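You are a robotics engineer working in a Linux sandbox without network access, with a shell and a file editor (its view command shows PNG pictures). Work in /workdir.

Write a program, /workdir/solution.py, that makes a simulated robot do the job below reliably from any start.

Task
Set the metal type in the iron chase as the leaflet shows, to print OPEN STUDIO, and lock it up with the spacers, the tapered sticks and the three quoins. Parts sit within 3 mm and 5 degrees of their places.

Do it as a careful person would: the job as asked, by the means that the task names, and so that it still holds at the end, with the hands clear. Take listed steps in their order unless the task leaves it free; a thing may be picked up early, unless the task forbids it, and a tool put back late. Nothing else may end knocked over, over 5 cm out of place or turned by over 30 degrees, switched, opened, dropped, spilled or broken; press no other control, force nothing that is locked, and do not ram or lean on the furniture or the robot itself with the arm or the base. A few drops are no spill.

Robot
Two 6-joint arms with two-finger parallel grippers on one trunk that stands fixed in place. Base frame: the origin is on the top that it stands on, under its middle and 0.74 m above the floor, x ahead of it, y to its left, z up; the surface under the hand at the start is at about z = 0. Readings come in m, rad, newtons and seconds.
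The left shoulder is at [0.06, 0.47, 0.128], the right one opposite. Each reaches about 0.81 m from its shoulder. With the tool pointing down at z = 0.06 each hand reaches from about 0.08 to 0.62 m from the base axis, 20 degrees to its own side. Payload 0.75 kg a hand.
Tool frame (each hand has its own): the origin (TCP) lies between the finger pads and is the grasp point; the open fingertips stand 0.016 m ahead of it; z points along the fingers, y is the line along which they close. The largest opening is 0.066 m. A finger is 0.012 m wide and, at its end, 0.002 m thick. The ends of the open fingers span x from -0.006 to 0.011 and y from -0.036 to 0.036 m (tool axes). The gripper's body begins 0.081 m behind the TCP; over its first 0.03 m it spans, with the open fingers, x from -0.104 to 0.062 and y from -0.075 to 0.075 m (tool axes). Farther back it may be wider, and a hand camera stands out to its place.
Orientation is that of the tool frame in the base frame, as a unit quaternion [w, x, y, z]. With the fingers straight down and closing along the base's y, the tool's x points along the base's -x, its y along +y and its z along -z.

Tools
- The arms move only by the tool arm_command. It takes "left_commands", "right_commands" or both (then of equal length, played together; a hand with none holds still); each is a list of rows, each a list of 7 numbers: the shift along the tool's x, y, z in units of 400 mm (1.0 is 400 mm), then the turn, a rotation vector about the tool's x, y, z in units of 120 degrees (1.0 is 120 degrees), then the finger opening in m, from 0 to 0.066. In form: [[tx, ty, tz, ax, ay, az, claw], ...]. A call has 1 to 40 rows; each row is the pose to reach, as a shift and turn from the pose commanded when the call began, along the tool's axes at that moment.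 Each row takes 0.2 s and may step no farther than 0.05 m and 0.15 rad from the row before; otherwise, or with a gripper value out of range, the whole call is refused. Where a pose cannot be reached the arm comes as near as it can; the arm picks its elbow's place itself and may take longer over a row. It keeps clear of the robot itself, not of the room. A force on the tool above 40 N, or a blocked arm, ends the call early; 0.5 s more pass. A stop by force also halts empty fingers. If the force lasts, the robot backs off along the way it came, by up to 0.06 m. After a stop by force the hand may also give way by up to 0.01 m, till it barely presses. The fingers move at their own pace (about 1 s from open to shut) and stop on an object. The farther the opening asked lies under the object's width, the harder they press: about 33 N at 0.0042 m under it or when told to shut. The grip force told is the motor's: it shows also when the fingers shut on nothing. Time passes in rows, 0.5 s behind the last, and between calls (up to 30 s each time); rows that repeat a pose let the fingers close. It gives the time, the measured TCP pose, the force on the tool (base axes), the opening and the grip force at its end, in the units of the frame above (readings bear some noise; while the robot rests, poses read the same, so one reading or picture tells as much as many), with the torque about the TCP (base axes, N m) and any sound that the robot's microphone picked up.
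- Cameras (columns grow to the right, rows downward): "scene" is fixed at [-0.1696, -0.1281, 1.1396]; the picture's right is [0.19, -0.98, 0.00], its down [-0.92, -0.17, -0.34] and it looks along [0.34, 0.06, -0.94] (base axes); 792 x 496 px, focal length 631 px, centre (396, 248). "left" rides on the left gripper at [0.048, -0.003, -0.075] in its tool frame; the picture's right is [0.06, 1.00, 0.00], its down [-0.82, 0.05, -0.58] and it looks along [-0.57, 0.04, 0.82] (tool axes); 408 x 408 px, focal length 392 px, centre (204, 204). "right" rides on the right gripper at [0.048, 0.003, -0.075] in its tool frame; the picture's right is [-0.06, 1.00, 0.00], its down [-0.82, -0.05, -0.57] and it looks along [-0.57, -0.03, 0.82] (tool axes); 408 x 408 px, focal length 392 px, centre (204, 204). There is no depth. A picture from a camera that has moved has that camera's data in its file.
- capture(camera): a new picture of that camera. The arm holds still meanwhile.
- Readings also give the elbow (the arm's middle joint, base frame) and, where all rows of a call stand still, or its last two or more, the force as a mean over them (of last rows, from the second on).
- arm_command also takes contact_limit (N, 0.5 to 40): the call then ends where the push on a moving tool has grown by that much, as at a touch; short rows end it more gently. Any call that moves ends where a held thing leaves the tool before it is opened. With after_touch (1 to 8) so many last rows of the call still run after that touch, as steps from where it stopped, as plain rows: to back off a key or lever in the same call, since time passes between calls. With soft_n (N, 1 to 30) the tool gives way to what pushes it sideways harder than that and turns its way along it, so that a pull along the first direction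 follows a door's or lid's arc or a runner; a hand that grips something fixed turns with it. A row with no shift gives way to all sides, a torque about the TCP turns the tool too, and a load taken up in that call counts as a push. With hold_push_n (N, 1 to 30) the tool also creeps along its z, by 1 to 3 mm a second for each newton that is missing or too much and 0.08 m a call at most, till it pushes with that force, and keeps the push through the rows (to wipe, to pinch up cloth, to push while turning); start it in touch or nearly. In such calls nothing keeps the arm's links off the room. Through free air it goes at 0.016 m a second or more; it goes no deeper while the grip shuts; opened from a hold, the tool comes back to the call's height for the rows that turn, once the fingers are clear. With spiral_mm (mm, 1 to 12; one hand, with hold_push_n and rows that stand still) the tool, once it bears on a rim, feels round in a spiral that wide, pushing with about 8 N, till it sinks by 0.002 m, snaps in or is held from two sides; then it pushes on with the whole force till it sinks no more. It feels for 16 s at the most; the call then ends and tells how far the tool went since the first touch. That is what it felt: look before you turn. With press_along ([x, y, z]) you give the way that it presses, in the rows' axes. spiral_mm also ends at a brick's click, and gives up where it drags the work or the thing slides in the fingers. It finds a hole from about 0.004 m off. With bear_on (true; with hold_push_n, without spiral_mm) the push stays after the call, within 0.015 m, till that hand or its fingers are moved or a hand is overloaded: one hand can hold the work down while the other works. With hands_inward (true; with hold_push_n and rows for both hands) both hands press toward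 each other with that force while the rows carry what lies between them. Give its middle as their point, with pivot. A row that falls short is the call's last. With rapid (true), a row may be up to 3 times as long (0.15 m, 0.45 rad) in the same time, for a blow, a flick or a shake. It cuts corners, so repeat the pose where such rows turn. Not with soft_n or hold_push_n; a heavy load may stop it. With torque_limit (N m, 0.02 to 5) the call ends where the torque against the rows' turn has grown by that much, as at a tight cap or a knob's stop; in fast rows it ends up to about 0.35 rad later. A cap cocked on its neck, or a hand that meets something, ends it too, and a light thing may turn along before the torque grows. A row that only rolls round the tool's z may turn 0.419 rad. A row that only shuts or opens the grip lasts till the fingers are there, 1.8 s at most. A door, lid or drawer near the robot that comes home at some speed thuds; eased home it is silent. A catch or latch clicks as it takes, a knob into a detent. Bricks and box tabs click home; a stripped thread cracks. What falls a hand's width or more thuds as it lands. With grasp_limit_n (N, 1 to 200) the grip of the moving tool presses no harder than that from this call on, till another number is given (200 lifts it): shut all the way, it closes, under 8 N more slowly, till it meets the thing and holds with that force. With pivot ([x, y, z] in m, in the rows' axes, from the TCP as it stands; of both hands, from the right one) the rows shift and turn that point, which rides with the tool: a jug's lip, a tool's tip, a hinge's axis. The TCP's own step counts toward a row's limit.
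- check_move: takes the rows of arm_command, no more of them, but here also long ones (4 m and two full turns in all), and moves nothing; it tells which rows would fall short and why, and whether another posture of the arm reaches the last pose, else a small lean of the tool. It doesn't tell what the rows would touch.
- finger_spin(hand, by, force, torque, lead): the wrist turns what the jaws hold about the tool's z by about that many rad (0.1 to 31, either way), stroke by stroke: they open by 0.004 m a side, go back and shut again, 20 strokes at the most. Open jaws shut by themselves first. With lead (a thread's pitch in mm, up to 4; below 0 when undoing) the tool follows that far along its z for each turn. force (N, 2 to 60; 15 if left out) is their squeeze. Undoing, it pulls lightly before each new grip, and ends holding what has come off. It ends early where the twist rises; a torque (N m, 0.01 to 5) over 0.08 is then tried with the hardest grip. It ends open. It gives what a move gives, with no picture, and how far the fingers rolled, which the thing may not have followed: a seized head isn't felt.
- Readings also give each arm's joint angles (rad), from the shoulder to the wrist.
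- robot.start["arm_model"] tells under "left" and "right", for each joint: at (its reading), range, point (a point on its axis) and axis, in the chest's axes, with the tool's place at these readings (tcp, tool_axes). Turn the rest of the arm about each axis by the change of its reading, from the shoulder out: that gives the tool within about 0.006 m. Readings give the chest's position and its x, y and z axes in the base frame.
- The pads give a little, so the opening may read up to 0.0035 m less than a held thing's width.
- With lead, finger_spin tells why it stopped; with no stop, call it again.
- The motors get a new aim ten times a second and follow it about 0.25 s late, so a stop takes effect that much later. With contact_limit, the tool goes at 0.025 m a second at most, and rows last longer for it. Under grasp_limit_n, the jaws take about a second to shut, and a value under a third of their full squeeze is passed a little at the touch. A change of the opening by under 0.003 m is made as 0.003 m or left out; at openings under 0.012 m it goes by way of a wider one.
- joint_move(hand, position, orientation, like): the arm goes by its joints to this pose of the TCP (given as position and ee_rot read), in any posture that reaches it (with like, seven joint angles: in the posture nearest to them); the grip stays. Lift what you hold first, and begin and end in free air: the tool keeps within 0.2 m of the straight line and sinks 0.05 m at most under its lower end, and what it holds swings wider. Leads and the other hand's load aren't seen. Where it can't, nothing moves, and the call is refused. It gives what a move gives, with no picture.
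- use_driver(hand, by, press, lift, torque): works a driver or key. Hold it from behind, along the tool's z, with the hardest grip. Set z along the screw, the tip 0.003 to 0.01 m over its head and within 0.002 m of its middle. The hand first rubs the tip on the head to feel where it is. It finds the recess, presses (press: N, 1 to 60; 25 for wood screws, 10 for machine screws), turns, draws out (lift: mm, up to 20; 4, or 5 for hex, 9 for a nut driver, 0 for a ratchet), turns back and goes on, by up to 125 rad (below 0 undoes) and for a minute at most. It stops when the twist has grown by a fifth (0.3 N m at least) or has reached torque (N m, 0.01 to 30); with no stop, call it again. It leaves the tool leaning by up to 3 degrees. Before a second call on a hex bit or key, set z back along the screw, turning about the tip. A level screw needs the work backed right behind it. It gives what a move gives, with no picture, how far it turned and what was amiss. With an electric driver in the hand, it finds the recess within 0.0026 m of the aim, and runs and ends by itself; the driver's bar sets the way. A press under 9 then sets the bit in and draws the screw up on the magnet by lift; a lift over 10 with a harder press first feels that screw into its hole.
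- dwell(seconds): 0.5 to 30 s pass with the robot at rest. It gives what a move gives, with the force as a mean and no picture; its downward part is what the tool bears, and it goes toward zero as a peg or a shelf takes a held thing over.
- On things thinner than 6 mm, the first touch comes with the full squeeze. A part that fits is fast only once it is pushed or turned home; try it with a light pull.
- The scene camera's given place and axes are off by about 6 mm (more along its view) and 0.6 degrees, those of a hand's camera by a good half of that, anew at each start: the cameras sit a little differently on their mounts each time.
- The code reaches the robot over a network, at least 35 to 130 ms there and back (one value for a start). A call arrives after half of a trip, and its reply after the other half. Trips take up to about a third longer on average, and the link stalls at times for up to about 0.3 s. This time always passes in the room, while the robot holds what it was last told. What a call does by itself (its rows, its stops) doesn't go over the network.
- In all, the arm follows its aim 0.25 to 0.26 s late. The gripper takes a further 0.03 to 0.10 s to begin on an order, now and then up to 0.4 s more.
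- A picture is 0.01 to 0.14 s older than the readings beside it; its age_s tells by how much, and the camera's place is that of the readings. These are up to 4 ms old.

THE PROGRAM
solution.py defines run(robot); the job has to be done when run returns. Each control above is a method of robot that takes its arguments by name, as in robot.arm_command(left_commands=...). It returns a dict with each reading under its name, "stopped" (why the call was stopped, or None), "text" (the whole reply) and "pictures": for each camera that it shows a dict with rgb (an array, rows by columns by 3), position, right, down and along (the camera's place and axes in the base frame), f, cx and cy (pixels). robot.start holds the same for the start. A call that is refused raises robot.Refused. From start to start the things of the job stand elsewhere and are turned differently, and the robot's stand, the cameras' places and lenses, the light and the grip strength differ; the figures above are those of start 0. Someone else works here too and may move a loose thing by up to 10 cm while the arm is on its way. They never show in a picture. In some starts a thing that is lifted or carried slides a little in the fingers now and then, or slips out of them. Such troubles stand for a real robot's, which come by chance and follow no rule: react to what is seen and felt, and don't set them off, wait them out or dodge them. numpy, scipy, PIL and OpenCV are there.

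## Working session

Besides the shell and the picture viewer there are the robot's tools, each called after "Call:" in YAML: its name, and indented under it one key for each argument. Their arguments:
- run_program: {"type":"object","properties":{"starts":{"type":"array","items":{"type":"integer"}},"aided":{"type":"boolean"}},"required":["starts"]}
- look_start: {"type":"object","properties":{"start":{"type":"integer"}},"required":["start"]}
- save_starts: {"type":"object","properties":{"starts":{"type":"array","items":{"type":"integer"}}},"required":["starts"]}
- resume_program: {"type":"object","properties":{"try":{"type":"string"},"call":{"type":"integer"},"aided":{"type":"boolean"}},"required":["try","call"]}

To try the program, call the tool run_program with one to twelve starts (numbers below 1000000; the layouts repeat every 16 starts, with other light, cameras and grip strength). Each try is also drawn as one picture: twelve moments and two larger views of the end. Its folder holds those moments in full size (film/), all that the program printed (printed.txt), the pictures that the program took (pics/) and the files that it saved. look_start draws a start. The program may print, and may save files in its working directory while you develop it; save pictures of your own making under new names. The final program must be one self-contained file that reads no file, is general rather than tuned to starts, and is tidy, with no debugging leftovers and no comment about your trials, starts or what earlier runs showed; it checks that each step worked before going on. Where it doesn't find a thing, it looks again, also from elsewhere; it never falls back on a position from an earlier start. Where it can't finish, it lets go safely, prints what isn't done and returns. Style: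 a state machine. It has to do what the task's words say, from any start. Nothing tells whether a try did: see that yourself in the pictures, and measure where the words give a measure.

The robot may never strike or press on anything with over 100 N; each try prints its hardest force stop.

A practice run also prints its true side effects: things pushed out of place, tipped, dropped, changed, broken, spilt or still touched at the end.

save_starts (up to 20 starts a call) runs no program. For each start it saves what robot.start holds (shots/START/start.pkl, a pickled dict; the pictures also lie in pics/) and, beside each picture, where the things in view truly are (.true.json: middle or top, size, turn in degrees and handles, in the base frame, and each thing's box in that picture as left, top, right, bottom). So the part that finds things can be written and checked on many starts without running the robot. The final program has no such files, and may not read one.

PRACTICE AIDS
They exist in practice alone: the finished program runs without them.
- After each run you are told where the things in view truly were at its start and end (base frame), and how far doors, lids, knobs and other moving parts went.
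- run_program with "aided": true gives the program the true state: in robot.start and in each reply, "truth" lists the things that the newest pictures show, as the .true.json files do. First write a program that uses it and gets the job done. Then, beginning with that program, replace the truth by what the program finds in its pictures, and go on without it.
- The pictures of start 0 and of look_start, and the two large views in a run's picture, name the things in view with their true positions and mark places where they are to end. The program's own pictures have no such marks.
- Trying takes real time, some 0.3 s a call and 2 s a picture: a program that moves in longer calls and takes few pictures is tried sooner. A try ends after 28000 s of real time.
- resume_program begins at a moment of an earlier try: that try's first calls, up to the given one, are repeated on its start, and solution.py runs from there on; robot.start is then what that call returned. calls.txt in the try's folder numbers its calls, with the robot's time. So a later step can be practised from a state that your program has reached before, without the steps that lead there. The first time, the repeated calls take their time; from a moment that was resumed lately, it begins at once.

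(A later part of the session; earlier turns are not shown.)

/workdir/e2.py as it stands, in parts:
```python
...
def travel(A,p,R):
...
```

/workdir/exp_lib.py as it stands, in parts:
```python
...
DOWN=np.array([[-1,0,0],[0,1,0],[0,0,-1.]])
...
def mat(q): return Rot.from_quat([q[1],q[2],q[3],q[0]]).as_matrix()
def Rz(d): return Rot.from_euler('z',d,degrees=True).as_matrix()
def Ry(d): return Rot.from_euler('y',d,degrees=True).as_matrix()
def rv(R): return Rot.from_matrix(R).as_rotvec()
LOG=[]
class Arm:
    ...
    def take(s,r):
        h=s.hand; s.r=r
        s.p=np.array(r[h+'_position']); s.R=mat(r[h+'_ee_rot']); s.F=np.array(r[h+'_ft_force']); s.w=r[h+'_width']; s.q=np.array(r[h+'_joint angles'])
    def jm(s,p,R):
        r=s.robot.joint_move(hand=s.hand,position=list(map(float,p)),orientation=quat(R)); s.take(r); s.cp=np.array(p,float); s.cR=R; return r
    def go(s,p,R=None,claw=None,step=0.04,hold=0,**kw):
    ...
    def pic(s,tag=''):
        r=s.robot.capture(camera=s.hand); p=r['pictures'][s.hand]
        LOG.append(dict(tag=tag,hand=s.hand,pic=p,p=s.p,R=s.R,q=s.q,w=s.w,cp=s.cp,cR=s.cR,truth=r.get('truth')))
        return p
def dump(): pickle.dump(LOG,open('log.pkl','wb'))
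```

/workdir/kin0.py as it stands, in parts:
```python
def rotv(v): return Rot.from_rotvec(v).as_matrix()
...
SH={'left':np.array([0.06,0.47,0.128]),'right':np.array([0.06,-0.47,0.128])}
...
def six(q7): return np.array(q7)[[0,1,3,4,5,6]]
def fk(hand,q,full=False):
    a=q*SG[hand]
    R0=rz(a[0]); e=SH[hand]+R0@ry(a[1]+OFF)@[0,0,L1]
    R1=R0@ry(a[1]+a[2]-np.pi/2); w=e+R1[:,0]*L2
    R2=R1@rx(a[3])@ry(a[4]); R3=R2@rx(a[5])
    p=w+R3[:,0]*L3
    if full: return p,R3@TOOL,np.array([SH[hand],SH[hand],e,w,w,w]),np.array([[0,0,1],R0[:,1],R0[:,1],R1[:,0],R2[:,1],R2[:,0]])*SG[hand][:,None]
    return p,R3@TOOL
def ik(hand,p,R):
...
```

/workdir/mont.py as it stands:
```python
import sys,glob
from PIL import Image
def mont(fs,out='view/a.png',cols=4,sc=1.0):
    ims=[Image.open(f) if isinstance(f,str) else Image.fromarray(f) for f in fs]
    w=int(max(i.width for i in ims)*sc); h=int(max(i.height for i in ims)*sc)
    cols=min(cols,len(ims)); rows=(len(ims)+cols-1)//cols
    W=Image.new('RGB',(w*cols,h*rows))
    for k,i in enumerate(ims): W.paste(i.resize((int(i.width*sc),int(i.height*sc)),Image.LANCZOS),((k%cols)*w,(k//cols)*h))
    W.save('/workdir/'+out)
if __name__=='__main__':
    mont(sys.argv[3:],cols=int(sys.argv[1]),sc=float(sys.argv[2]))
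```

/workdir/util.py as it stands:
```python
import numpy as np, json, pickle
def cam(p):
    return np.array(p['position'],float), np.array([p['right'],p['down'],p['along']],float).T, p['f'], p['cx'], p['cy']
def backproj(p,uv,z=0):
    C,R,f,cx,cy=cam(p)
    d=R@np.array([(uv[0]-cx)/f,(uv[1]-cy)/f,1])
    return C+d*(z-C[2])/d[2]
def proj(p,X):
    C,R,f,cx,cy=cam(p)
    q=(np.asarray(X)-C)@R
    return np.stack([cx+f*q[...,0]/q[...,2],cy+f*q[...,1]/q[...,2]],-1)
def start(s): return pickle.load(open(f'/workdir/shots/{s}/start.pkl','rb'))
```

View /workdir/view/a.png

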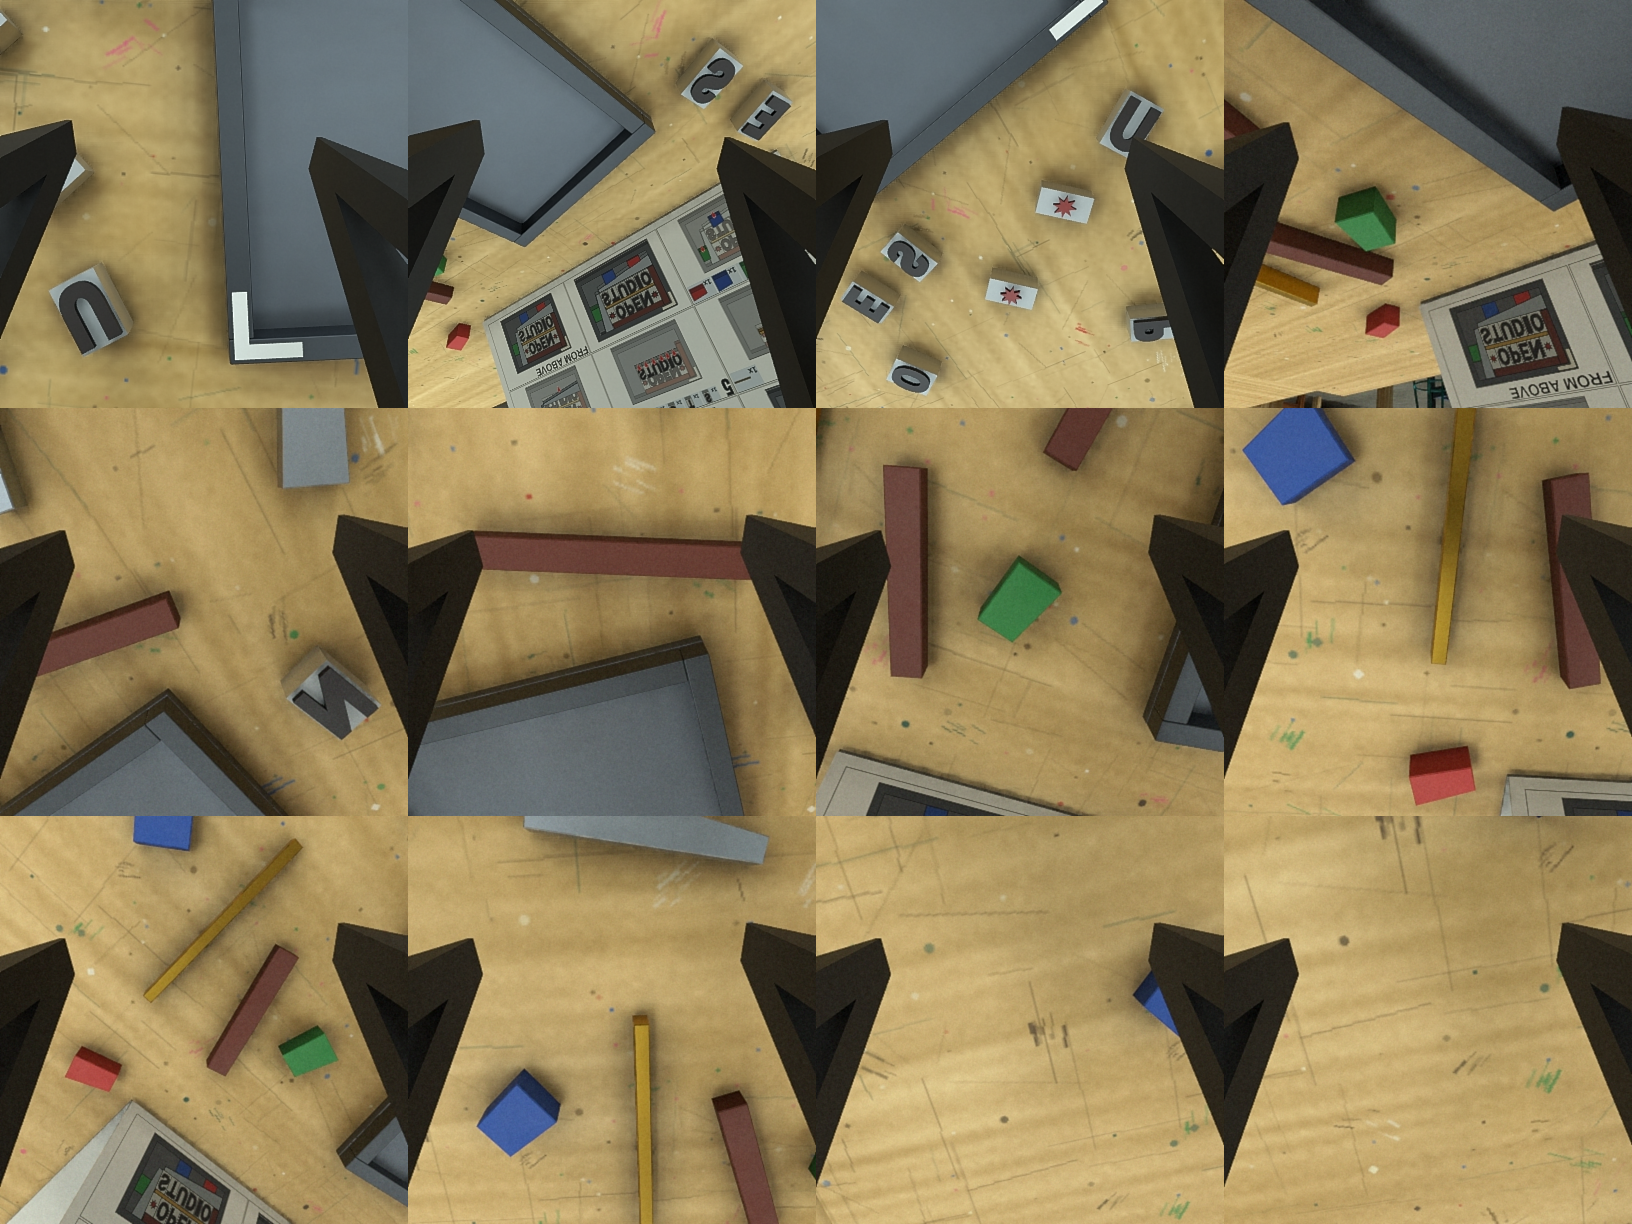

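```bash
cd /workdir; cat > ba.py <<'EOF'
import sys,pickle,cv2,numpy as np
exec(open('exp_lib.py').read()); exec(open('kin0.py').read())
from util import *
from scipy.optimize import least_squares
from scipy.sparse import lil_matrix
def ortho(p,res=0.0006):
    C,R,f,cx,cy=cam(p)
    c=backproj(p,(204,150)); n=600
    # pixel->world
    W=np.array([[res,0,c[0]-n/2*res],[0,-res,c[1]+n/2*res],[0,0,1]])
    H=np.array([[f,0,cx-.5],[0,f,cy-.5],[0,0,1]])@R.T@np.array([[1,0,-C[0]],[0,1,-C[1]],[0,0,-C[2]]])@W
    im=cv2.warpPerspective(cv2.GaussianBlur(p['rgb'],(0,0),0.6),H,(n,n),flags=cv2.WARP_INVERSE_MAP|cv2.INTER_LINEAR)
    return im,H,W
def feats(p):
    im,H,W=ortho(p); f=im.astype(np.float32)
    wood=((f[...,0]>70)&(f[...,0]>1.25*f[...,2])&(f[...,1]>0.68*f[...,0])&(f[...,1]<1.05*f[...,0])&(f[...,2]>0.3*f[...,0])).astype(np.uint8)
    wood=cv2.erode(cv2.morphologyEx(wood,cv2.MORPH_CLOSE,np.ones((11,11))),np.ones((15,15)))
    g=np.log(f.mean(2)+5); g=cv2.GaussianBlur(g,(0,0),0.8)-cv2.GaussianBlur(g,(0,0),8); g=np.clip(128+g*900,0,255).astype(np.uint8)
    k,d=cv2.SIFT_create(1200,contrastThreshold=0.02).detectAndCompute(g,wood)
    if len(k)<5: return np.zeros((0,2)),np.zeros((0,2)),None
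    xy=np.array([q.pt for q in k])-0.25
    return cv2.perspectiveTransform(xy[None],H)[0]+0.5,cv2.perspectiveTransform(xy[None],W)[0],d
def main(run):
    L=[l for l in pickle.load(open(f'runs/{run}/log.pkl','rb')) if l['hand']!='scene' and l['tag']!='finger']
    F=[feats(l['pic']) for l in L]; M=[]
    bf=cv2.BFMatcher()
    for i in range(len(L)):
        for j in range(i):
            if F[i][2] is None or F[j][2] is None: continue
            near=np.linalg.norm(F[i][1][:,None]-F[j][1][None],axis=2)<0.07
            if near.sum()<50: continue
            ms=[m[0] for m in bf.knnMatch(F[i][2],F[j][2],k=2,mask=near.astype(np.uint8)) if len(m)==2 and m[0].distance<0.75*m[1].distance]
            if len(ms)<12: continue
            a=np.array([m.queryIdx for m in ms]); b=np.array([m.trainIdx for m in ms])
            H,inl=cv2.findHomography(F[i][1][a]*1000,F[j][1][b]*1000,cv2.RANSAC,0.8)
            if H is None or inl.sum()<12: continue
            inl=np.where(inl[:,0])[0]; inl=np.random.permutation(inl)[:40]
            M.append((i,j,F[i][0][a[inl]],F[j][0][b[inl]]))
    print(len(L),'pics',len(M),'pairs')
    C0=np.array([cam(l['pic'])[0] for l in L]); R0=np.array([Rot.from_matrix(cam(l['pic'])[1]).as_matrix() for l in L])
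    I=np.concatenate([[m[0]]*len(m[2]) for m in M]); J=np.concatenate([[m[1]]*len(m[2]) for m in M])
    A=np.concatenate([m[2] for m in M]); B=np.concatenate([m[3] for m in M])
    def ray(U): return np.c_[(U-204)/391.5,np.ones(len(U))]
    a,b=ray(A),ray(B); n=len(L)
    def res(x):
        x=x.reshape(n,6); C=C0+x[:,:3]; R=Rot.from_rotvec(x[:,3:]).as_matrix()@R0
        d=np.einsum('nij,nj->ni',R[I],a); X=C[I]-d*(C[I,2]/d[:,2])[:,None]
        q=np.einsum('nji,nj->ni',R[J],X-C[J])
        return np.r_[((q[:,:2]/q[:,2:]-b[:,:2])*391.5).ravel()/0.7,(x[:,:3]/0.02).ravel(),(x[:,3:]/0.15).ravel()]
    S=lil_matrix((2*len(I)+6*n,6*n))
    for k in range(len(I)):
        S[2*k:2*k+2,6*I[k]:6*I[k]+6]=1; S[2*k:2*k+2,6*J[k]:6*J[k]+6]=1
    for k in range(n):
        for m in range(3): S[2*len(I)+3*k+m,6*k+m]=1; S[2*len(I)+3*n+3*k+m,6*k+3+m]=1
    from scipy.optimize._numdiff import approx_derivative,group_columns
    import scipy.sparse as sp
    S=S.tocsr(); x=np.zeros(6*n); gr=group_columns(S)
    for it in range(25):
        r=res(x); Jc=approx_derivative(res,x,method='2-point',abs_step=1e-7,sparsity=(S,gr))
        c=max(1.5,60*0.7**it); w=1/(1+(r/c)**2); w[2*len(I):]=1
        Hh=(Jc.T@sp.diags(w)@Jc).toarray(); x-=np.linalg.solve(Hh,Jc.T@(w*r))
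    print('median px',np.median(np.abs(r[:2*len(I)]))*0.7)
    x=x.reshape(n,6); cnt=np.bincount(np.r_[I,J],minlength=n)
    for l,xx,c,r0,c0 in zip(L,x,cnt,R0,C0):
        l['C']=c0+xx[:3]; l['Rc']=rotv(xx[3:])@r0; l['cnt']=c; l['C0']=c0; l['R0']=r0
    pickle.dump(L,open(f'runs/{run}/ba.pkl','wb'))
if __name__=='__main__': main(sys.argv[1])
EOF
time python3 ba.py 006_start4; cat > t.py <<'EOF'
exec(open('exp_lib.py').read()); exec(open('kin0.py').read())
np.set_printoptions(precision=1)
L=pickle.load(open('runs/006_start4/ba.pkl','rb'))
for l in L[::2]:
    dR=l['Rc']@l['R0'].T; tcp=l['C']+dR@(l['p']-l['C0'])
    print(l['hand'][0],l['cnt'],'q',np.round(six(l['q']),2).tolist(),'dC',(l['C']-l['C0'])*1000,'dTCP',(tcp-l['p'])*1000,'rot base',np.degrees(rv(dR)),'tool',np.degrees(l['R'].T@rv(dR)))
EOF
python3 t.py
```

```text
80 pics 385 pairs
median px 0.1799419333013176
l 480 q [1.28, 0.22, 1.69, -0.51, 1.21, -1.53] dC [ -3.5 -14.   18.3] dTCP [ 5.1 -9.5 18. ] rot base [ 2.9 -5.9 -5. ] tool [-0.6  6.3  5.4]
l 91 q [1.05, 0.5, 1.21, 0.09, 1.31, -0.61] dC [1.4 5.5 6.1] dTCP [5.5 9.3 2.9] rot base [ 3.5 -6.5 -3.4] tool [-5.6  4.   4.3]
l 540 q [1.31, 0.44, 1.04, -0.22, 1.64, 1.48] dC [-10.2  -2.9  -0. ] dTCP [-3.5 -2.9  7.6] rot base [ 2.6 -6.4 -2.3] tool [-0.9 -6.7  2.6]
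l 776 q [0.84, 0.21, 1.6, 0.42, 1.35, 1.49] dC [-11.2  -0.1  -2.9] dTCP [-2.3  5.1 -0.6] rot base [ 4.2 -5.4 -4.1] tool [-1.1 -6.9  3.9]
l 830 q [0.95, 0.12, 1.47, 0.33, 1.41, 1.98] dC [-9.3 -4.5 -1.6] dTCP [0.1 0.3 1. ] rot base [ 3.9 -6.1 -2.7] tool [ 2.2 -6.3  3.8]
l 67 q [0.9, 0.43, 1.36, 0.26, 1.12, -0.88] dC [3.2 6.7 5.2] dTCP [ 4.3 11.2 -0.1] rot base [ 4.4 -6.  -4. ] tool [-3.7  5.1  5.6]
l 632 q [0.94, 0.69, 0.55, 0.21, 1.87, 1.79] dC [-9.5 -7.5 -1.8] dTCP [-2.2 -2.6  2.2] rot base [ 3.8 -5.3 -0.4] tool [ 0.9 -6.4  0.6]
l 199 q [1.22, 0.82, 0.52, -0.1, 2.02, -0.37] dC [-4.   1.   8.1] dTCP [3.7 4.1 7.8] rot base [ 2.4 -5.9 -1. ] tool [-6.   2.3 -0.3]
l 203 q [1.05, 0.78, 0.66, 0.1, 1.71, -1.62] dC [ 4.5 -4.   9.2] dTCP [11.   1.6  3.4] rot base [ 3.5 -6.  -1.7] tool [0.7 6.9 1.7]
l 692 q [0.84, 0.47, 1.11, 0.24, 1.48, 1.89] dC [-10.4  -5.3  -1. ] dTCP [-1.7  0.1  2.5] rot base [ 4.5 -5.4 -2.7] tool [ 1.7 -6.6  3.3]
l 294 q [0.96, 0.86, 0.59, 0.1, 1.72, 1.25] dC [-10.5  -1.2  -1. ] dTCP [-3.   2.5  3.8] rot base [ 3.9 -5.5 -1.9] tool [-2.5 -6.3  1.6]
l 536 q [0.97, 0.16, 1.91, 0.0, 1.09, 1.8] dC [-11.4  -2.    1.8] dTCP [-1.8 -1.   7. ] rot base [ 3.7 -4.9 -5.9] tool [ 1.1 -6.   5.8]
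l 50 q [1.29, 0.73, 1.0, 0.34, 1.39, 1.58] dC [-10.5   1.3  -4.6] dTCP [ 0.1  2.4 -1.5] rot base [ 1.8 -7.  -3.5] tool [-0.5 -7.2  3.5]
l 115 q [0.8, 0.49, 1.46, -0.35, 1.1, -1.79] dC [ -1.3 -12.1  18.2] dTCP [ 5.  -3.5 16.6] rot base [ 5.1 -4.7 -5.3] tool [0.9 6.3 5.9]
l 188 q [0.62, 0.03, 2.1, 0.07, 1.26, -2.93] dC [ 3.8 -8.2  7.5] dTCP [10.   2.   6.1] rot base [ 4.3 -3.5 -6. ] tool [6.7 1.6 4.4]
l 582 q [0.46, 0.46, 1.43, 0.01, 1.25, -2.08] dC [ 3.9 -4.1 14.3] dTCP [ 6.1  6.4 10. ] rot base [ 5.9 -3.2 -4.8] tool [3.1 6.  4.8]
l 546 q [0.71, 0.18, 1.87, 0.0, 1.1, -0.03] dC [-2.8  7.8  8.5] dTCP [-0.5 10.1  8.8] rot base [ 4.9 -4.1 -5.8] tool [-6.4  0.3  5.8]
l 173 q [-0.02, -0.37, 2.48, 0.02, 1.03, -1.8] dC [ 2.4  6.3 15.3] dTCP [-1.3 14.7 10.7] rot base [ 6.  -0.6 -6. ] tool [0.7 6.  6. ]
l 14 q [2.04, -0.13, 2.32, -0.38, 1.13, -0.97] dC [-15.  -18.8  11.3] dTCP [ -0.8 -18.1   9.7] rot base [-0.3 -9.9 -6.9] tool [-2.2  9.8  6.5]
l 231 q [1.18, 0.13, 1.93, -0.01, 1.08, -2.95] dC [ -3.9 -12.6   7.5] dTCP [ 7.1 -7.2  7.3] rot base [ 2.6 -5.6 -5.8] tool [6.1 0.9 5.8]
l 171 q [1.15, -0.14, 2.27, -0.01, 1.02, -1.05] dC [ 9.8 -2.2 12. ] dTCP [12.7  3.7  8.2] rot base [ 2.7 -5.3 -6.2] tool [-2.7  5.3  6.2]
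l 452 q [0.82, 0.7, 1.03, -0.1, 1.64, 2.7] dC [ -4.5 -12.3   3.8] dTCP [ 4.  -6.6  7.4] rot base [ 4.6 -4.5 -3.8] tool [ 6.5 -3.1  2.2]
r 257 q [1.02, 0.65, 0.88, -0.01, 1.62, 1.81] dC [1.7 1.  0.2] dTCP [ 1.5  2.8 -0.8] rot base [0.8 0.9 1.4] tool [ 0.   1.2 -1.4]
r 247 q [1.14, 0.48, 1.37, -0.33, 1.36, 1.84] dC [4.3 3.2 1.7] dTCP [3.4 3.9 0.2] rot base [0.2 1.4 0.6] tool [ 0.4  1.3 -0.8]
r 184 q [1.19, 0.3, 1.35, -0.17, 1.37, -2.26] dC [ 0.3  1.7 -2.4] dTCP [-1.5  2.4 -1.8] rot base [0.8 1.3 0.9] tool [ 1.3 -1.  -0.6]
r 0 q [1.16, 0.65, 0.62, 0.15, 1.92, 1.28] dC [0. 0. 0.] dTCP [ 0.  0. -0.] rot base [0. 0. 0.] tool [0. 0. 0.]
r 59 q [1.1, 0.38, 1.26, -0.02, 1.6, -0.16] dC [ 2.8  3.9 -4. ] dTCP [ 0.8  6.1 -3.3] rot base [1.5 1.  0.9] tool [-1.3 -1.1 -1. ]
r 144 q [1.13, 0.42, 1.14, -0.0, 1.58, 0.08] dC [4.3 5.7 0.7] dTCP [2.1 7.  0.6] rot base [0.6 1.1 1.1] tool [-1.3  0.  -1.1]
r 65 q [1.2, -0.1, 1.71, -0.11, 1.32, 0.46] dC [8.9 0.6 6.8] dTCP [5.9 2.9 6. ] rot base [1.2 2.  1.2] tool [-2.5  0.6 -0.7]
r 218 q [1.18, 0.24, 1.43, -0.07, 1.47, 1.52] dC [4.5 2.8 0.4] dTCP [ 3.4  4.1 -0.6] rot base [0.3 1.1 1. ] tool [ 0.   1.2 -1. ]
r 217 q [0.96, 0.4, 1.3, 0.03, 1.34, -0.24] dC [ 3.4  7.3 -0.3] dTCP [1.7 8.7 0.2] rot base [0.9 0.8 0.8] tool [-1.2 -0.5 -0.7]
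r 190 q [1.11, 0.38, 1.23, 0.12, 1.51, 1.87] dC [4.2 1.9 0.4] dTCP [ 3.2  3.1 -0.4] rot base [0.5 1.2 1.2] tool [ 0.6  1.2 -1.1]
r 110 q [1.18, 0.45, 1.24, -0.0, 1.45, -1.1] dC [ 0.5  6.2 -1. ] dTCP [-1.7  6.6  0. ] rot base [0.7 1.2 1. ] tool [-0.4 -1.3 -1. ]
r 141 q [1.25, 0.01, 1.96, 0.02, 1.43, 0.14] dC [ 5.   5.8 -0.4] dTCP [ 3.   6.7 -0.5] rot base [0.5 1.2 0.7] tool [-1.1  0.1 -1. ]
r 44 q [1.03, 0.11, 1.8, -0.12, 1.45, -0.44] dC [ 3.1  5.1 -3.3] dTCP [ 1.4  7.1 -2.7] rot base [1.3 0.9 0.7] tool [-0.8 -1.3 -0.9]
r 285 q [0.7, 0.36, 1.46, 0.08, 1.58, 0.28] dC [ 6.4  7.4 -0.1] dTCP [ 5.   9.1 -0.3] rot base [0.9 0.9 0.8] tool [-0.9  0.4 -1.1]
r 202 q [0.4, 0.22, 1.69, 0.08, 1.5, 0.24] dC [ 8.2  7.7 -0.9] dTCP [ 7.5  9.6 -1. ] rot base [1.  0.4 0.6] tool [-0.9  0.3 -0.9]
r 156 q [0.55, -0.15, 2.13, 0.14, 1.39, 0.5] dC [ 7.6  6.  -0.1] dTCP [ 6.9  7.9 -0.4] rot base [1.2 0.5 0.6] tool [-1.   0.5 -0.9]
r 132 q [0.02, -0.14, 2.13, 0.06, 1.4, 0.18] dC [ 9.9  5.9 -0.7] dTCP [10.   7.9 -0.8] rot base [ 1.2 -0.   0.5] tool [-1.   0.2 -0.8]
r 159 q [0.04, 0.22, 1.68, 0.05, 1.52, 0.15] dC [ 9.2  6.9 -1.5] dTCP [ 9.4  9.  -1.5] rot base [ 1.2 -0.1  0.6] tool [-1.   0.1 -0.9]
real	0m32.600s
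user	0m34.776s
sys	0m1.052s
```

```bash
cd /workdir; (time python3 ba.py 006_start0) 2>&1 | tail -5; cat > fitk.py <<'EOF'
import sys
exec(open('exp_lib.py').read()); exec(open('kin0.py').read())
from scipy.optimize import least_squares
np.set_printoptions(precision=2)
L=pickle.load(open(f'runs/{sys.argv[1]}/ba.pkl','rb'))
def grav(h,q):
    p,R,P,A=fk(h,q,True)
    ms=[(0.8,P[1]*0.3+P[2]*0.7,2),(0.7,P[2]*0.4+P[3]*0.6,4),(0.7,P[3]+R[:,2]*0.08-R[:,0]*0.012,6)]
    return np.array([sum(np.cross(c-P[j],[0,0,-9.81*m])@A[j] for m,c,k in ms if j<k) for j in range(6)])
for h in ('left','right'):
    D=[l for l in L if l['hand']==h]
    prev=None
    for l in D:
        l['qq']=ik(h,l['p'],l['R']); l['qq']=six(l['q']) if l['qq'] is None else l['qq']; l['g']=grav(h,l['qq'])
        l['dir']=np.sign(l['qq']-prev) if prev is not None else np.zeros(6); prev=l['qq']
    D=[l for l in D if l['cnt']>100]
    def pred(x,l,use):
        dq=x[:6]+use[0]*x[6:12]*l['g']+use[1]*x[12:18]*l['dir']
        p0,R0=fk(h,l['qq']); p1,R1=fk(h,l['qq']+dq)
        cm=R0.T@(l['C0']-p0); Rm=R0.T@l['R0']
        C=p1+R1@(cm+x[18:21]); R=R1@rotv(x[21:24])@Rm
        G=rotv([use[2]*x[28],use[2]*x[29],x[27]])
        C=SH[h]+G@(C-SH[h])+[x[24],x[25],use[2]*x[30]]
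        return C*(1+x[26]),G@R
    for use in [(0,0,0),(1,0,0),(1,1,0),(1,1,1)]:
        def res(x,raw=False):
            r=[]
            for l in D:
                C,R=pred(x,l,use); r.append(np.r_[(C-l['C'])*1000,np.degrees(rv(R@l['Rc'].T))*4])
            if raw: return np.array(r)
            return np.r_[np.ravel(r),x[:18]*3,x[18:21]/0.004,x[21:24]/0.007,x[24:26]/0.02,x[26]/0.05,x[27]/0.02,x[28:]*10]
        s=least_squares(res,np.zeros(31),loss='soft_l1'); x=s.x; r=res(x,True)
        print(h,use,len(D),'med',np.median(np.abs(r),0)*1.48/[1,1,1,4,4,4],'\n  dq',np.degrees(x[:6]),'flex',np.degrees(x[6:12]),'play',np.degrees(x[12:18]),'\n  cam',x[18:21]*1000,np.degrees(x[21:24]),'gauge',x[24:26]*1000,x[26]*100,np.degrees(x[27:30]),x[30]*1000)
EOF
python3 fitk.py 006_start4
```

```text
FileNotFoundError: [Errno 2] No such file or directory: 'runs/006_start0/log.pkl'

real	0m0.316s
user	0m0.481s
sys	0m0.036s
left (0, 0, 0) 37 med [0.51 0.57 1.44 0.09 0.17 0.07] 
  dq [ 1.24  0.34  0.17 -6.95 -0.37 -1.44] flex [-0.  0. -0. -0. -0. -0.] play [-0.  0.  0.  0. -0.  0.] 
  cam [  6.79   1.74 -10.1 ] [-0.04  0.06 -0.01] gauge [-5.57 -4.39] -0.3521529408035616 [-0.  0.  0.] 0.0
left (1, 0, 0) 37 med [0.46 0.53 1.38 0.11 0.16 0.08] 
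  dq [ 1.25  0.08  0.01 -6.94 -0.33 -1.44] flex [0.   0.03 0.07 0.22 0.3  0.28] play [-0. -0.  0.  0.  0. -0.] 
  cam [ 6.7   1.73 -9.6 ] [-0.04  0.05 -0.01] gauge [-5.47 -4.69] -0.31525203637183036 [-0.  0.  0.] 0.0
left (1, 1, 0) 37 med [0.48 0.42 1.17 0.1  0.16 0.08] 
  dq [ 1.25  0.2  -0.38 -6.94 -0.34 -1.44] flex [ 0.    0.01  0.2   0.24  0.22 -1.22] play [ 0.    0.04 -0.03  0.01 -0.05 -0.03] 
  cam [ 6.68  1.72 -9.58] [-0.04  0.05 -0.01] gauge [-5.54 -4.83] -0.2838779094031274 [-0.  0.  0.] 0.0
left (1, 1, 1) 37 med [0.32 0.26 0.34 0.07 0.08 0.07] 
  dq [ 1.15 -0.01  0.5  -6.42 -0.47 -1.61] flex [ 0.    0.02 -0.07  0.05  0.23 -0.47] play [-0.   -0.    0.01 -0.01  0.01 -0.01] 
  cam [ 6.66  1.88 -9.62] [-0.07  0.05 -0.01] gauge [-4.54 -3.87] -0.36339159017673656 [-0.    0.51 -0.34] 1.0431464242966426
right (0, 0, 0) 26 med [0.48 0.43 0.48 0.13 0.09 0.11] 
  dq [ 0.35  0.05 -0.36  1.31  0.25 -0.74] flex [ 0. -0. -0.  0. -0.  0.] play [-0.  0.  0.  0.  0.  0.] 
  cam [-2.4   0.23  1.01] [ 0.17 -0.08 -0.01] gauge [8.26 0.91] -0.4356784704915992 [0. 0. 0.] 0.0
right (1, 0, 0) 26 med [0.55 0.39 0.57 0.11 0.1  0.11] 
  dq [ 0.34  0.18 -0.05  1.3   0.28 -0.75] flex [-0.   -0.01 -0.12  0.34 -0.02  3.74] play [-0.  0. -0. -0.  0. -0.] 
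  cam [-2.35  0.29  1.01] [ 0.16 -0.1  -0.01] gauge [8.19 0.75] -0.4640769384881753 [0. 0. 0.] 0.0
right (1, 1, 0) 26 med [0.51 0.35 0.54 0.11 0.09 0.09] 
  dq [ 0.34  0.19 -0.34  1.3   0.26 -0.76] flex [-0.   -0.02 -0.02  0.29 -0.25  2.31] play [-0.    0.    0.01 -0.   -0.01 -0.03] 
  cam [-2.36  0.27  1.  ] [ 0.16 -0.1  -0.01] gauge [8.15 0.83] -0.44738639836463023 [0. 0. 0.] 0.0
right (1, 1, 1) 26 med [0.57 0.28 0.52 0.1  0.09 0.09] 
  dq [ 0.34  0.18 -0.72  1.22  0.2  -0.75] flex [ 0.   -0.02  0.09  0.17 -0.17  1.94] play [-0.    0.01  0.03 -0.01 -0.   -0.03] 
  cam [-2.42  0.3   1.39] [ 0.14 -0.11 -0.01] gauge [7.8  0.75] -0.4583735530454187 [ 0.   -0.04  0.15] 0.914470499964058
```

```bash
cd /workdir; cat > t.py <<'EOF'
exec(open('exp_lib.py').read()); exec(open('kin0.py').read())
from util import *
import cv2
np.set_printoptions(precision=2)
ims=[]
for s in range(16):
    st=start(s); out=[]
    for h in ('left','right'):
        p=st['pictures'][h]; R=mat(st[h+'_ee_rot']); C,Rc,*_=cam(p)
        out+= [R.T@(C-st[h+'_position'])*1000, np.degrees(rv(R.T@Rc))]
    print(s,*out)
    ims.append(np.hstack([st['pictures']['left']['rgb'][100:200,30:110],st['pictures']['left']['rgb'][100:200,300:380],st['pictures']['right']['rgb'][100:200,30:110],st['pictures']['right']['rgb'][100:200,300:380]]))
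from mont import mont
mont(ims,cols=4,sc=1.3)
EOF
python3 t.py
```

```text
0 [ 48.58  -2.95 -73.75] [-28.16 -26.35  83.59] [ 47.63   3.05 -74.06] [-26.83 -28.43  90.21]
1 [ 47.28  -3.5  -74.07] [-28.04 -26.37  83.5 ] [ 47.68   2.84 -74.17] [-26.84 -28.47  90.22]
2 [ 47.57  -2.2  -73.55] [-28.07 -26.4   83.63] [ 47.77   3.19 -74.16] [-26.81 -28.48  90.33]
3 [ 48.17  -3.6  -73.96] [-28.03 -26.43  83.58] [ 48.18   3.   -74.36] [-26.83 -28.55  90.27]
4 [ 46.35  -3.38 -70.98] [-27.97 -26.48  83.52] [ 48.08   2.9  -73.86] [-26.84 -28.54  90.17]
5 [ 48.57  -3.15 -73.85] [-28.01 -26.36  83.59] [ 48.18   2.75 -73.96] [-26.76 -28.61  90.22]
6 [ 47.18  -2.05 -73.76] [-27.97 -26.37  83.59] [ 47.58   3.   -74.16] [-26.67 -28.45  90.17]
7 [ 47.19  -2.8  -73.85] [-28.08 -26.43  83.61] [ 48.08   2.7  -74.35] [-26.92 -28.53  90.15]
8 [ 47.67  -2.6  -73.76] [-28.05 -26.32  83.62] [ 47.98   2.9  -74.06] [-26.83 -28.52  90.22]
9 [ 47.12  -2.65 -73.67] [-28.09 -26.38  83.58] [ 47.69   3.   -74.05] [-26.78 -28.4   90.24]
10 [ 48.42  -2.55 -73.65] [-28.06 -26.48  83.48] [ 47.88   3.4  -73.96] [-26.75 -28.55  90.16]
11 [ 47.37  -2.89 -73.86] [-28.04 -26.28  83.59] [ 48.18   3.09 -74.26] [-26.89 -28.42  90.29]
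12 [ 48.62  -2.65 -73.96] [-28.05 -26.43  83.64] [ 47.84   2.69 -74.55] [-26.81 -28.59  90.22]
13 [ 48.62  -2.85 -74.06] [-27.95 -26.42  83.64] [ 48.23   2.95 -74.15] [-26.79 -28.5   90.26]
14 [ 48.33  -2.25 -73.85] [-28.1  -26.46  83.6 ] [ 47.98   3.24 -74.55] [-26.8  -28.58  90.22]
15 [ 48.83  -2.76 -73.86] [-28.01 -26.34  83.67] [ 48.13   3.09 -74.25] [-26.75 -28.38  90.37]
```

View /workdir/view/a.png

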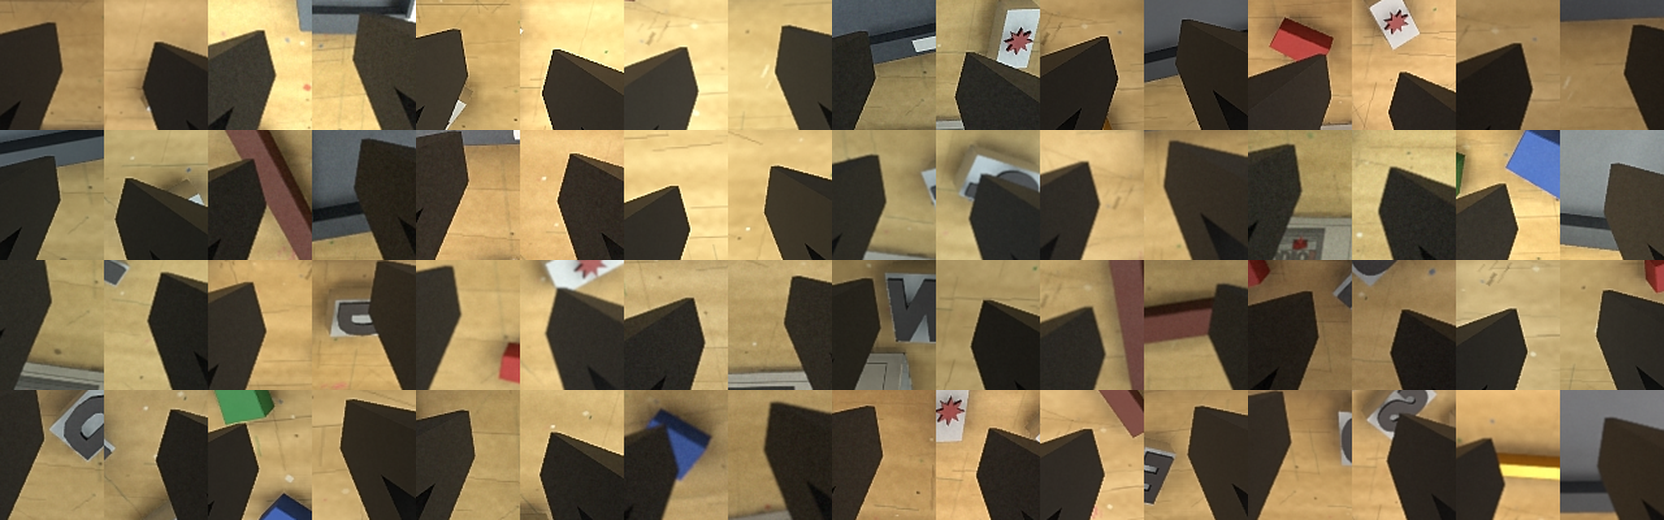

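```bash
cd /workdir; sed -i 's/cm=R0.T@(l\[.C0.\]-p0); Rm=R0.T@l\[.R0.\]/cm=np.array([0.048,-0.003 if h=="left" else 0.003,-0.075]); Rm=rotv(np.radians([-28.05,-26.38,83.58] if h=="left" else [-26.81,-28.5,90.23]))/' fitk.py; python3 fitk.py 006_start4; cat > t.py <<'EOF'
exec(open('exp_lib.py').read()); exec(open('kin0.py').read())
from util import *
np.set_printoptions(precision=2)
L=pickle.load(open('runs/006_start4/ba.pkl','rb'))
for l in L[:44:4]:
    p,R=fk('left',six(l['q']))
    print(l['R'].T@(l['C0']-l['p'])*1000, np.degrees(rv(l['R'].T@l['R0'])),(p-l['p'])*1000)
EOF
python3 t.py
```

```text
left (0, 0, 0) 37 med [0.49 0.47 1.31 0.12 0.15 0.09] 
  dq [ 1.23  0.37  0.22 -6.89 -0.49 -1.48] flex [-0. -0. -0.  0.  0. -0.] play [-0. -0.  0. -0. -0. -0.] 
  cam [ 4.62  2.01 -6.38] [-0.03  0.02 -0.02] gauge [-5.84 -4.64] -0.3757654409989727 [-0.  0.  0.] 0.0
left (1, 0, 0) 37 med [0.53 0.46 1.51 0.15 0.12 0.09] 
  dq [ 1.23  0.21 -0.29 -6.9  -0.49 -1.47] flex [ 0.    0.02  0.19 -0.24  0.14  1.67] play [ 0.  0.  0. -0.  0. -0.] 
  cam [ 4.56  2.   -6.15] [-0.02  0.01 -0.02] gauge [-5.87 -4.93] -0.32072001383845555 [-0.  0.  0.] 0.0
left (1, 1, 0) 37 med [0.54 0.45 1.18 0.16 0.13 0.13] 
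  dq [ 1.24  0.33 -0.67 -6.89 -0.48 -1.47] flex [-0.   -0.01  0.32 -0.08  0.03  2.71] play [-0.    0.05 -0.01  0.04 -0.04  0.03] 
  cam [ 4.5   1.99 -6.  ] [-0.02  0.01 -0.02] gauge [-5.87 -5.  ] -0.29484423782118196 [-0.  0.  0.] 0.0
left (1, 1, 1) 37 med [0.38 0.28 0.42 0.1  0.12 0.11] 
  dq [ 1.14  0.12  0.14 -6.39 -0.57 -1.64] flex [ 0.    0.01  0.05 -0.23  0.04  3.94] play [-0.01  0.01  0.02  0.02  0.01  0.06] 
  cam [ 4.48  2.13 -6.15] [-0.04  0.01 -0.02] gauge [-4.96 -4.13] -0.354343350496435 [-0.    0.47 -0.34] 0.6415773813162123
right (0, 0, 0) 26 med [0.45 0.47 0.52 0.14 0.14 0.16] 
  dq [ 0.37  0.04 -0.26  1.26  0.22 -0.79] flex [-0. -0. -0. -0. -0.  0.] play [-0.  0.  0. -0.  0.  0.] 
  cam [-2.43  0.09  1.55] [ 0.15 -0.14 -0.  ] gauge [8.05 1.29] -0.3229122633399351 [0. 0. 0.] 0.0
right (1, 0, 0) 26 med [0.41 0.47 0.6  0.15 0.11 0.16] 
  dq [ 0.36  0.18  0.41  1.25  0.28 -0.8 ] flex [ 0.   -0.01 -0.24  0.25  0.05 -0.52] play [ 0. -0.  0.  0.  0.  0.] 
  cam [-2.36  0.15  1.54] [ 0.13 -0.16 -0.  ] gauge [8.01 1.  ] -0.3789959804909427 [0. 0. 0.] 0.0
right (1, 1, 0) 26 med [0.45 0.43 0.6  0.15 0.12 0.17] 
  dq [ 0.36  0.27 -0.47  1.24  0.29 -0.8 ] flex [ 0.   -0.03  0.03  0.51 -0.37  1.16] play [0.01 0.05 0.07 0.04 0.03 0.06] 
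  cam [-2.39  0.16  1.61] [ 0.11 -0.17 -0.  ] gauge [8.11 1.02] -0.41495185762127196 [0. 0. 0.] 0.0
right (1, 1, 1) 26 med [0.47 0.33 0.67 0.12 0.12 0.14] 
  dq [ 0.36  0.23 -0.94  1.15  0.26 -0.8 ] flex [-0.   -0.04  0.17  0.29 -0.35  0.51] play [0.01 0.06 0.09 0.03 0.04 0.07] 
  cam [-2.43  0.19  1.83] [ 0.08 -0.18 -0.  ] gauge [7.65 0.99] -0.4112737818687051 [ 0.   -0.07  0.19] 0.614780247174481
[ 45.1   -1.83 -71.33] [-28.25 -26.35  83.66] [-0.31 -0.15 -0.59]
[ 46.27  -3.17 -71.13] [-28.04 -26.34  83.44] [-0.04 -0.11 -0.48]
[ 46.    -1.98 -70.03] [-27.97 -26.27  83.69] [-0.07  0.08 -0.01]
[ 46.43  -2.75 -70.98] [-27.98 -26.35  83.52] [-0.19  0.01 -0.23]
[ 45.5   -2.64 -70.89] [-28.2 -26.5  83.6] [ 0.    0.18 -0.28]
[ 45.92  -2.92 -71.13] [-27.98 -26.5   83.57] [-0.71 -0.19  0.03]
[ 46.41  -4.04 -71.11] [-28.01 -26.49  83.34] [-0.84  0.07 -0.8 ]
[ 45.83  -1.92 -71.03] [-28.06 -26.5   83.87] [ 0.2  -0.55  0.13]
[ 45.83  -3.03 -70.75] [-28.04 -26.58  83.54] [-0.16  0.57 -0.78]
[ 45.2   -2.23 -71.1 ] [-28.16 -26.41  83.6 ] [-0.13  0.1  -0.49]
[ 45.19  -2.91 -70.87] [-28.2  -26.42  83.48] [ 0.31  0.5  -0.66]
```

```bash
cd /workdir
cat > e3.py <<'EOF'
exec(open('/workdir/e2.py').read().split('def run')[0])
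def run(robot):
    rng=np.random.default_rng(1)
    A={h:Arm(robot,h) for h in ('left','right')}
    A['right'].jm([0.3,-0.35,0.2],DOWN)
    a=A['left']; D=[]
    a.jm([0.3,0.2,0.2],DOWN)
    for P,R in [([0.3,0.0,0.07],Rz(-90)@Ry(-10)@DOWN),([0.25,0.3,0.07],Rz(0)@DOWN)]:
        travel(a,np.array(P),R); q0=ik('left',a.cp,a.cR)
        for k in range(45):
            q=q0+rng.normal(size=6)*np.array([.006,.008,.008,.015,.015,.02]) if k%3==0 else q+rng.normal(size=6)*0.002
            p,R=fk('left',q); a.go(p,R,hold=0 if k<30 else 3)
            D.append((q,ik('left',a.p,a.R),six(a.q),a.F))
            if k%9==8:
                a.take(robot.dwell(seconds=3)); D.append((q,ik('left',a.p,a.R),six(a.q),a.F))
    pickle.dump(D,open('fr.pkl','wb'))
    travel(A['left'],np.array([0.26,0.02,0.16]),Rz(-90)@DOWN)
    travel(A['right'],np.array([0.26,-0.2,0.19]),Rz(90)@Ry(-55)@DOWN)
    travel(A['right'],np.array([0.26,-0.07,0.18]),Rz(90)@Ry(-55)@DOWN)
    for w in (0.066,0.03,0):
        A['left'].go(A['left'].cp,claw=w); A['right'].pic('finger'); LOG[-1]['other']=(A['left'].p,A['left'].R,A['left'].w); A['left'].pic('self')
    A['right'].go(A['right'].cp+[0,-0.02,0])
    travel(A['left'],np.array([0.26,0.02,0.16]),Rz(0)@DOWN); A['right'].pic('finger'); LOG[-1]['other']=(A['left'].p,A['left'].R,A['left'].w)
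    A['right'].go(A['right'].cp+[0,-0.15,0.08]); A['right'].pic('finger'); LOG[-1]['other']=(A['left'].p,A['left'].R,A['left'].w)
    travel(A['left'],np.array([0.26,0.02,0.16]),Rz(-90)@DOWN); A['right'].pic('finger'); LOG[-1]['other']=(A['left'].p,A['left'].R,A['left'].w)
    dump()
EOF
cat exp_lib.py kin0.py e3.py > solution.py
```

```text
(no output)
```

Call:
run_program:
  starts: [0]

```text
start 0: the program ran to its end; ended at 150 s after 123 calls; force stops 0; side effects: none; picture: runs/007_start0/film.png
truly, at the start (base frame, m): iron chase middle [0.266, -0.03, 0.012], turned -96.0 degrees; short spacer bar middle [0.331, -0.285, 0.008], turned -46.0 degrees; long spacer bar middle [0.112, 0.076, 0.008], turned 69.0 degrees; star block middle [0.383, 0.244, 0.012], turned -139.0 degrees; letter n block middle [0.3, 0.299, 0.012], turned -86.0 degrees; letter e block middle [0.277, 0.377, 0.012], turned -88.0 degrees; letter p block middle [0.278, 0.139, 0.012], turned 16.0 degrees; letter o block middle [0.451, 0.355, 0.012], turned 67.0 degrees; star block middle [0.18, 0.356, 0.012], turned -48.0 degrees; letter o block middle [0.037, 0.273, 0.012], turned -76.0 degrees; letter i block middle [0.103, -0.114, 0.012], turned -99.0 degrees; letter d block middle [0.419, 0.457, 0.012], turned 18.0 degrees; letter u block middle [0.374, 0.183, 0.012], turned 60.0 degrees; letter t block middle [0.182, 0.279, 0.012], turned 81.0 degrees; letter s block middle [0.094, 0.292, 0.012], turned -171.0 degrees; thin spacer strip middle [0.471, -0.43, 0.008], turned 81.0 degrees
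truly, at the end (base frame, m): iron chase middle [0.266, -0.03, 0.012], turned -96.0 degrees; short spacer bar middle [0.331, -0.285, 0.008], turned -46.0 degrees; long spacer bar middle [0.112, 0.076, 0.008], turned 69.0 degrees; star block middle [0.383, 0.244, 0.012], turned -139.0 degrees; letter n block middle [0.3, 0.299, 0.012], turned -86.0 degrees; letter e block middle [0.277, 0.377, 0.012], turned -88.0 degrees; letter p block middle [0.278, 0.139, 0.012], turned 16.0 degrees; letter o block middle [0.451, 0.355, 0.012], turned 67.0 degrees; star block middle [0.18, 0.356, 0.012], turned -48.0 degrees; letter o block middle [0.037, 0.273, 0.012], turned -76.0 degrees; letter i block middle [0.103, -0.114, 0.012], turned -99.0 degrees; letter d block middle [0.419, 0.457, 0.012], turned 18.0 degrees; letter u block middle [0.374, 0.183, 0.012], turned 60.0 degrees; letter t block middle [0.182, 0.279, 0.012], turned 81.0 degrees; letter s block middle [0.094, 0.292, 0.012], turned -171.0 degrees; thin spacer strip middle [0.471, -0.43, 0.008], turned 81.0 degrees
```

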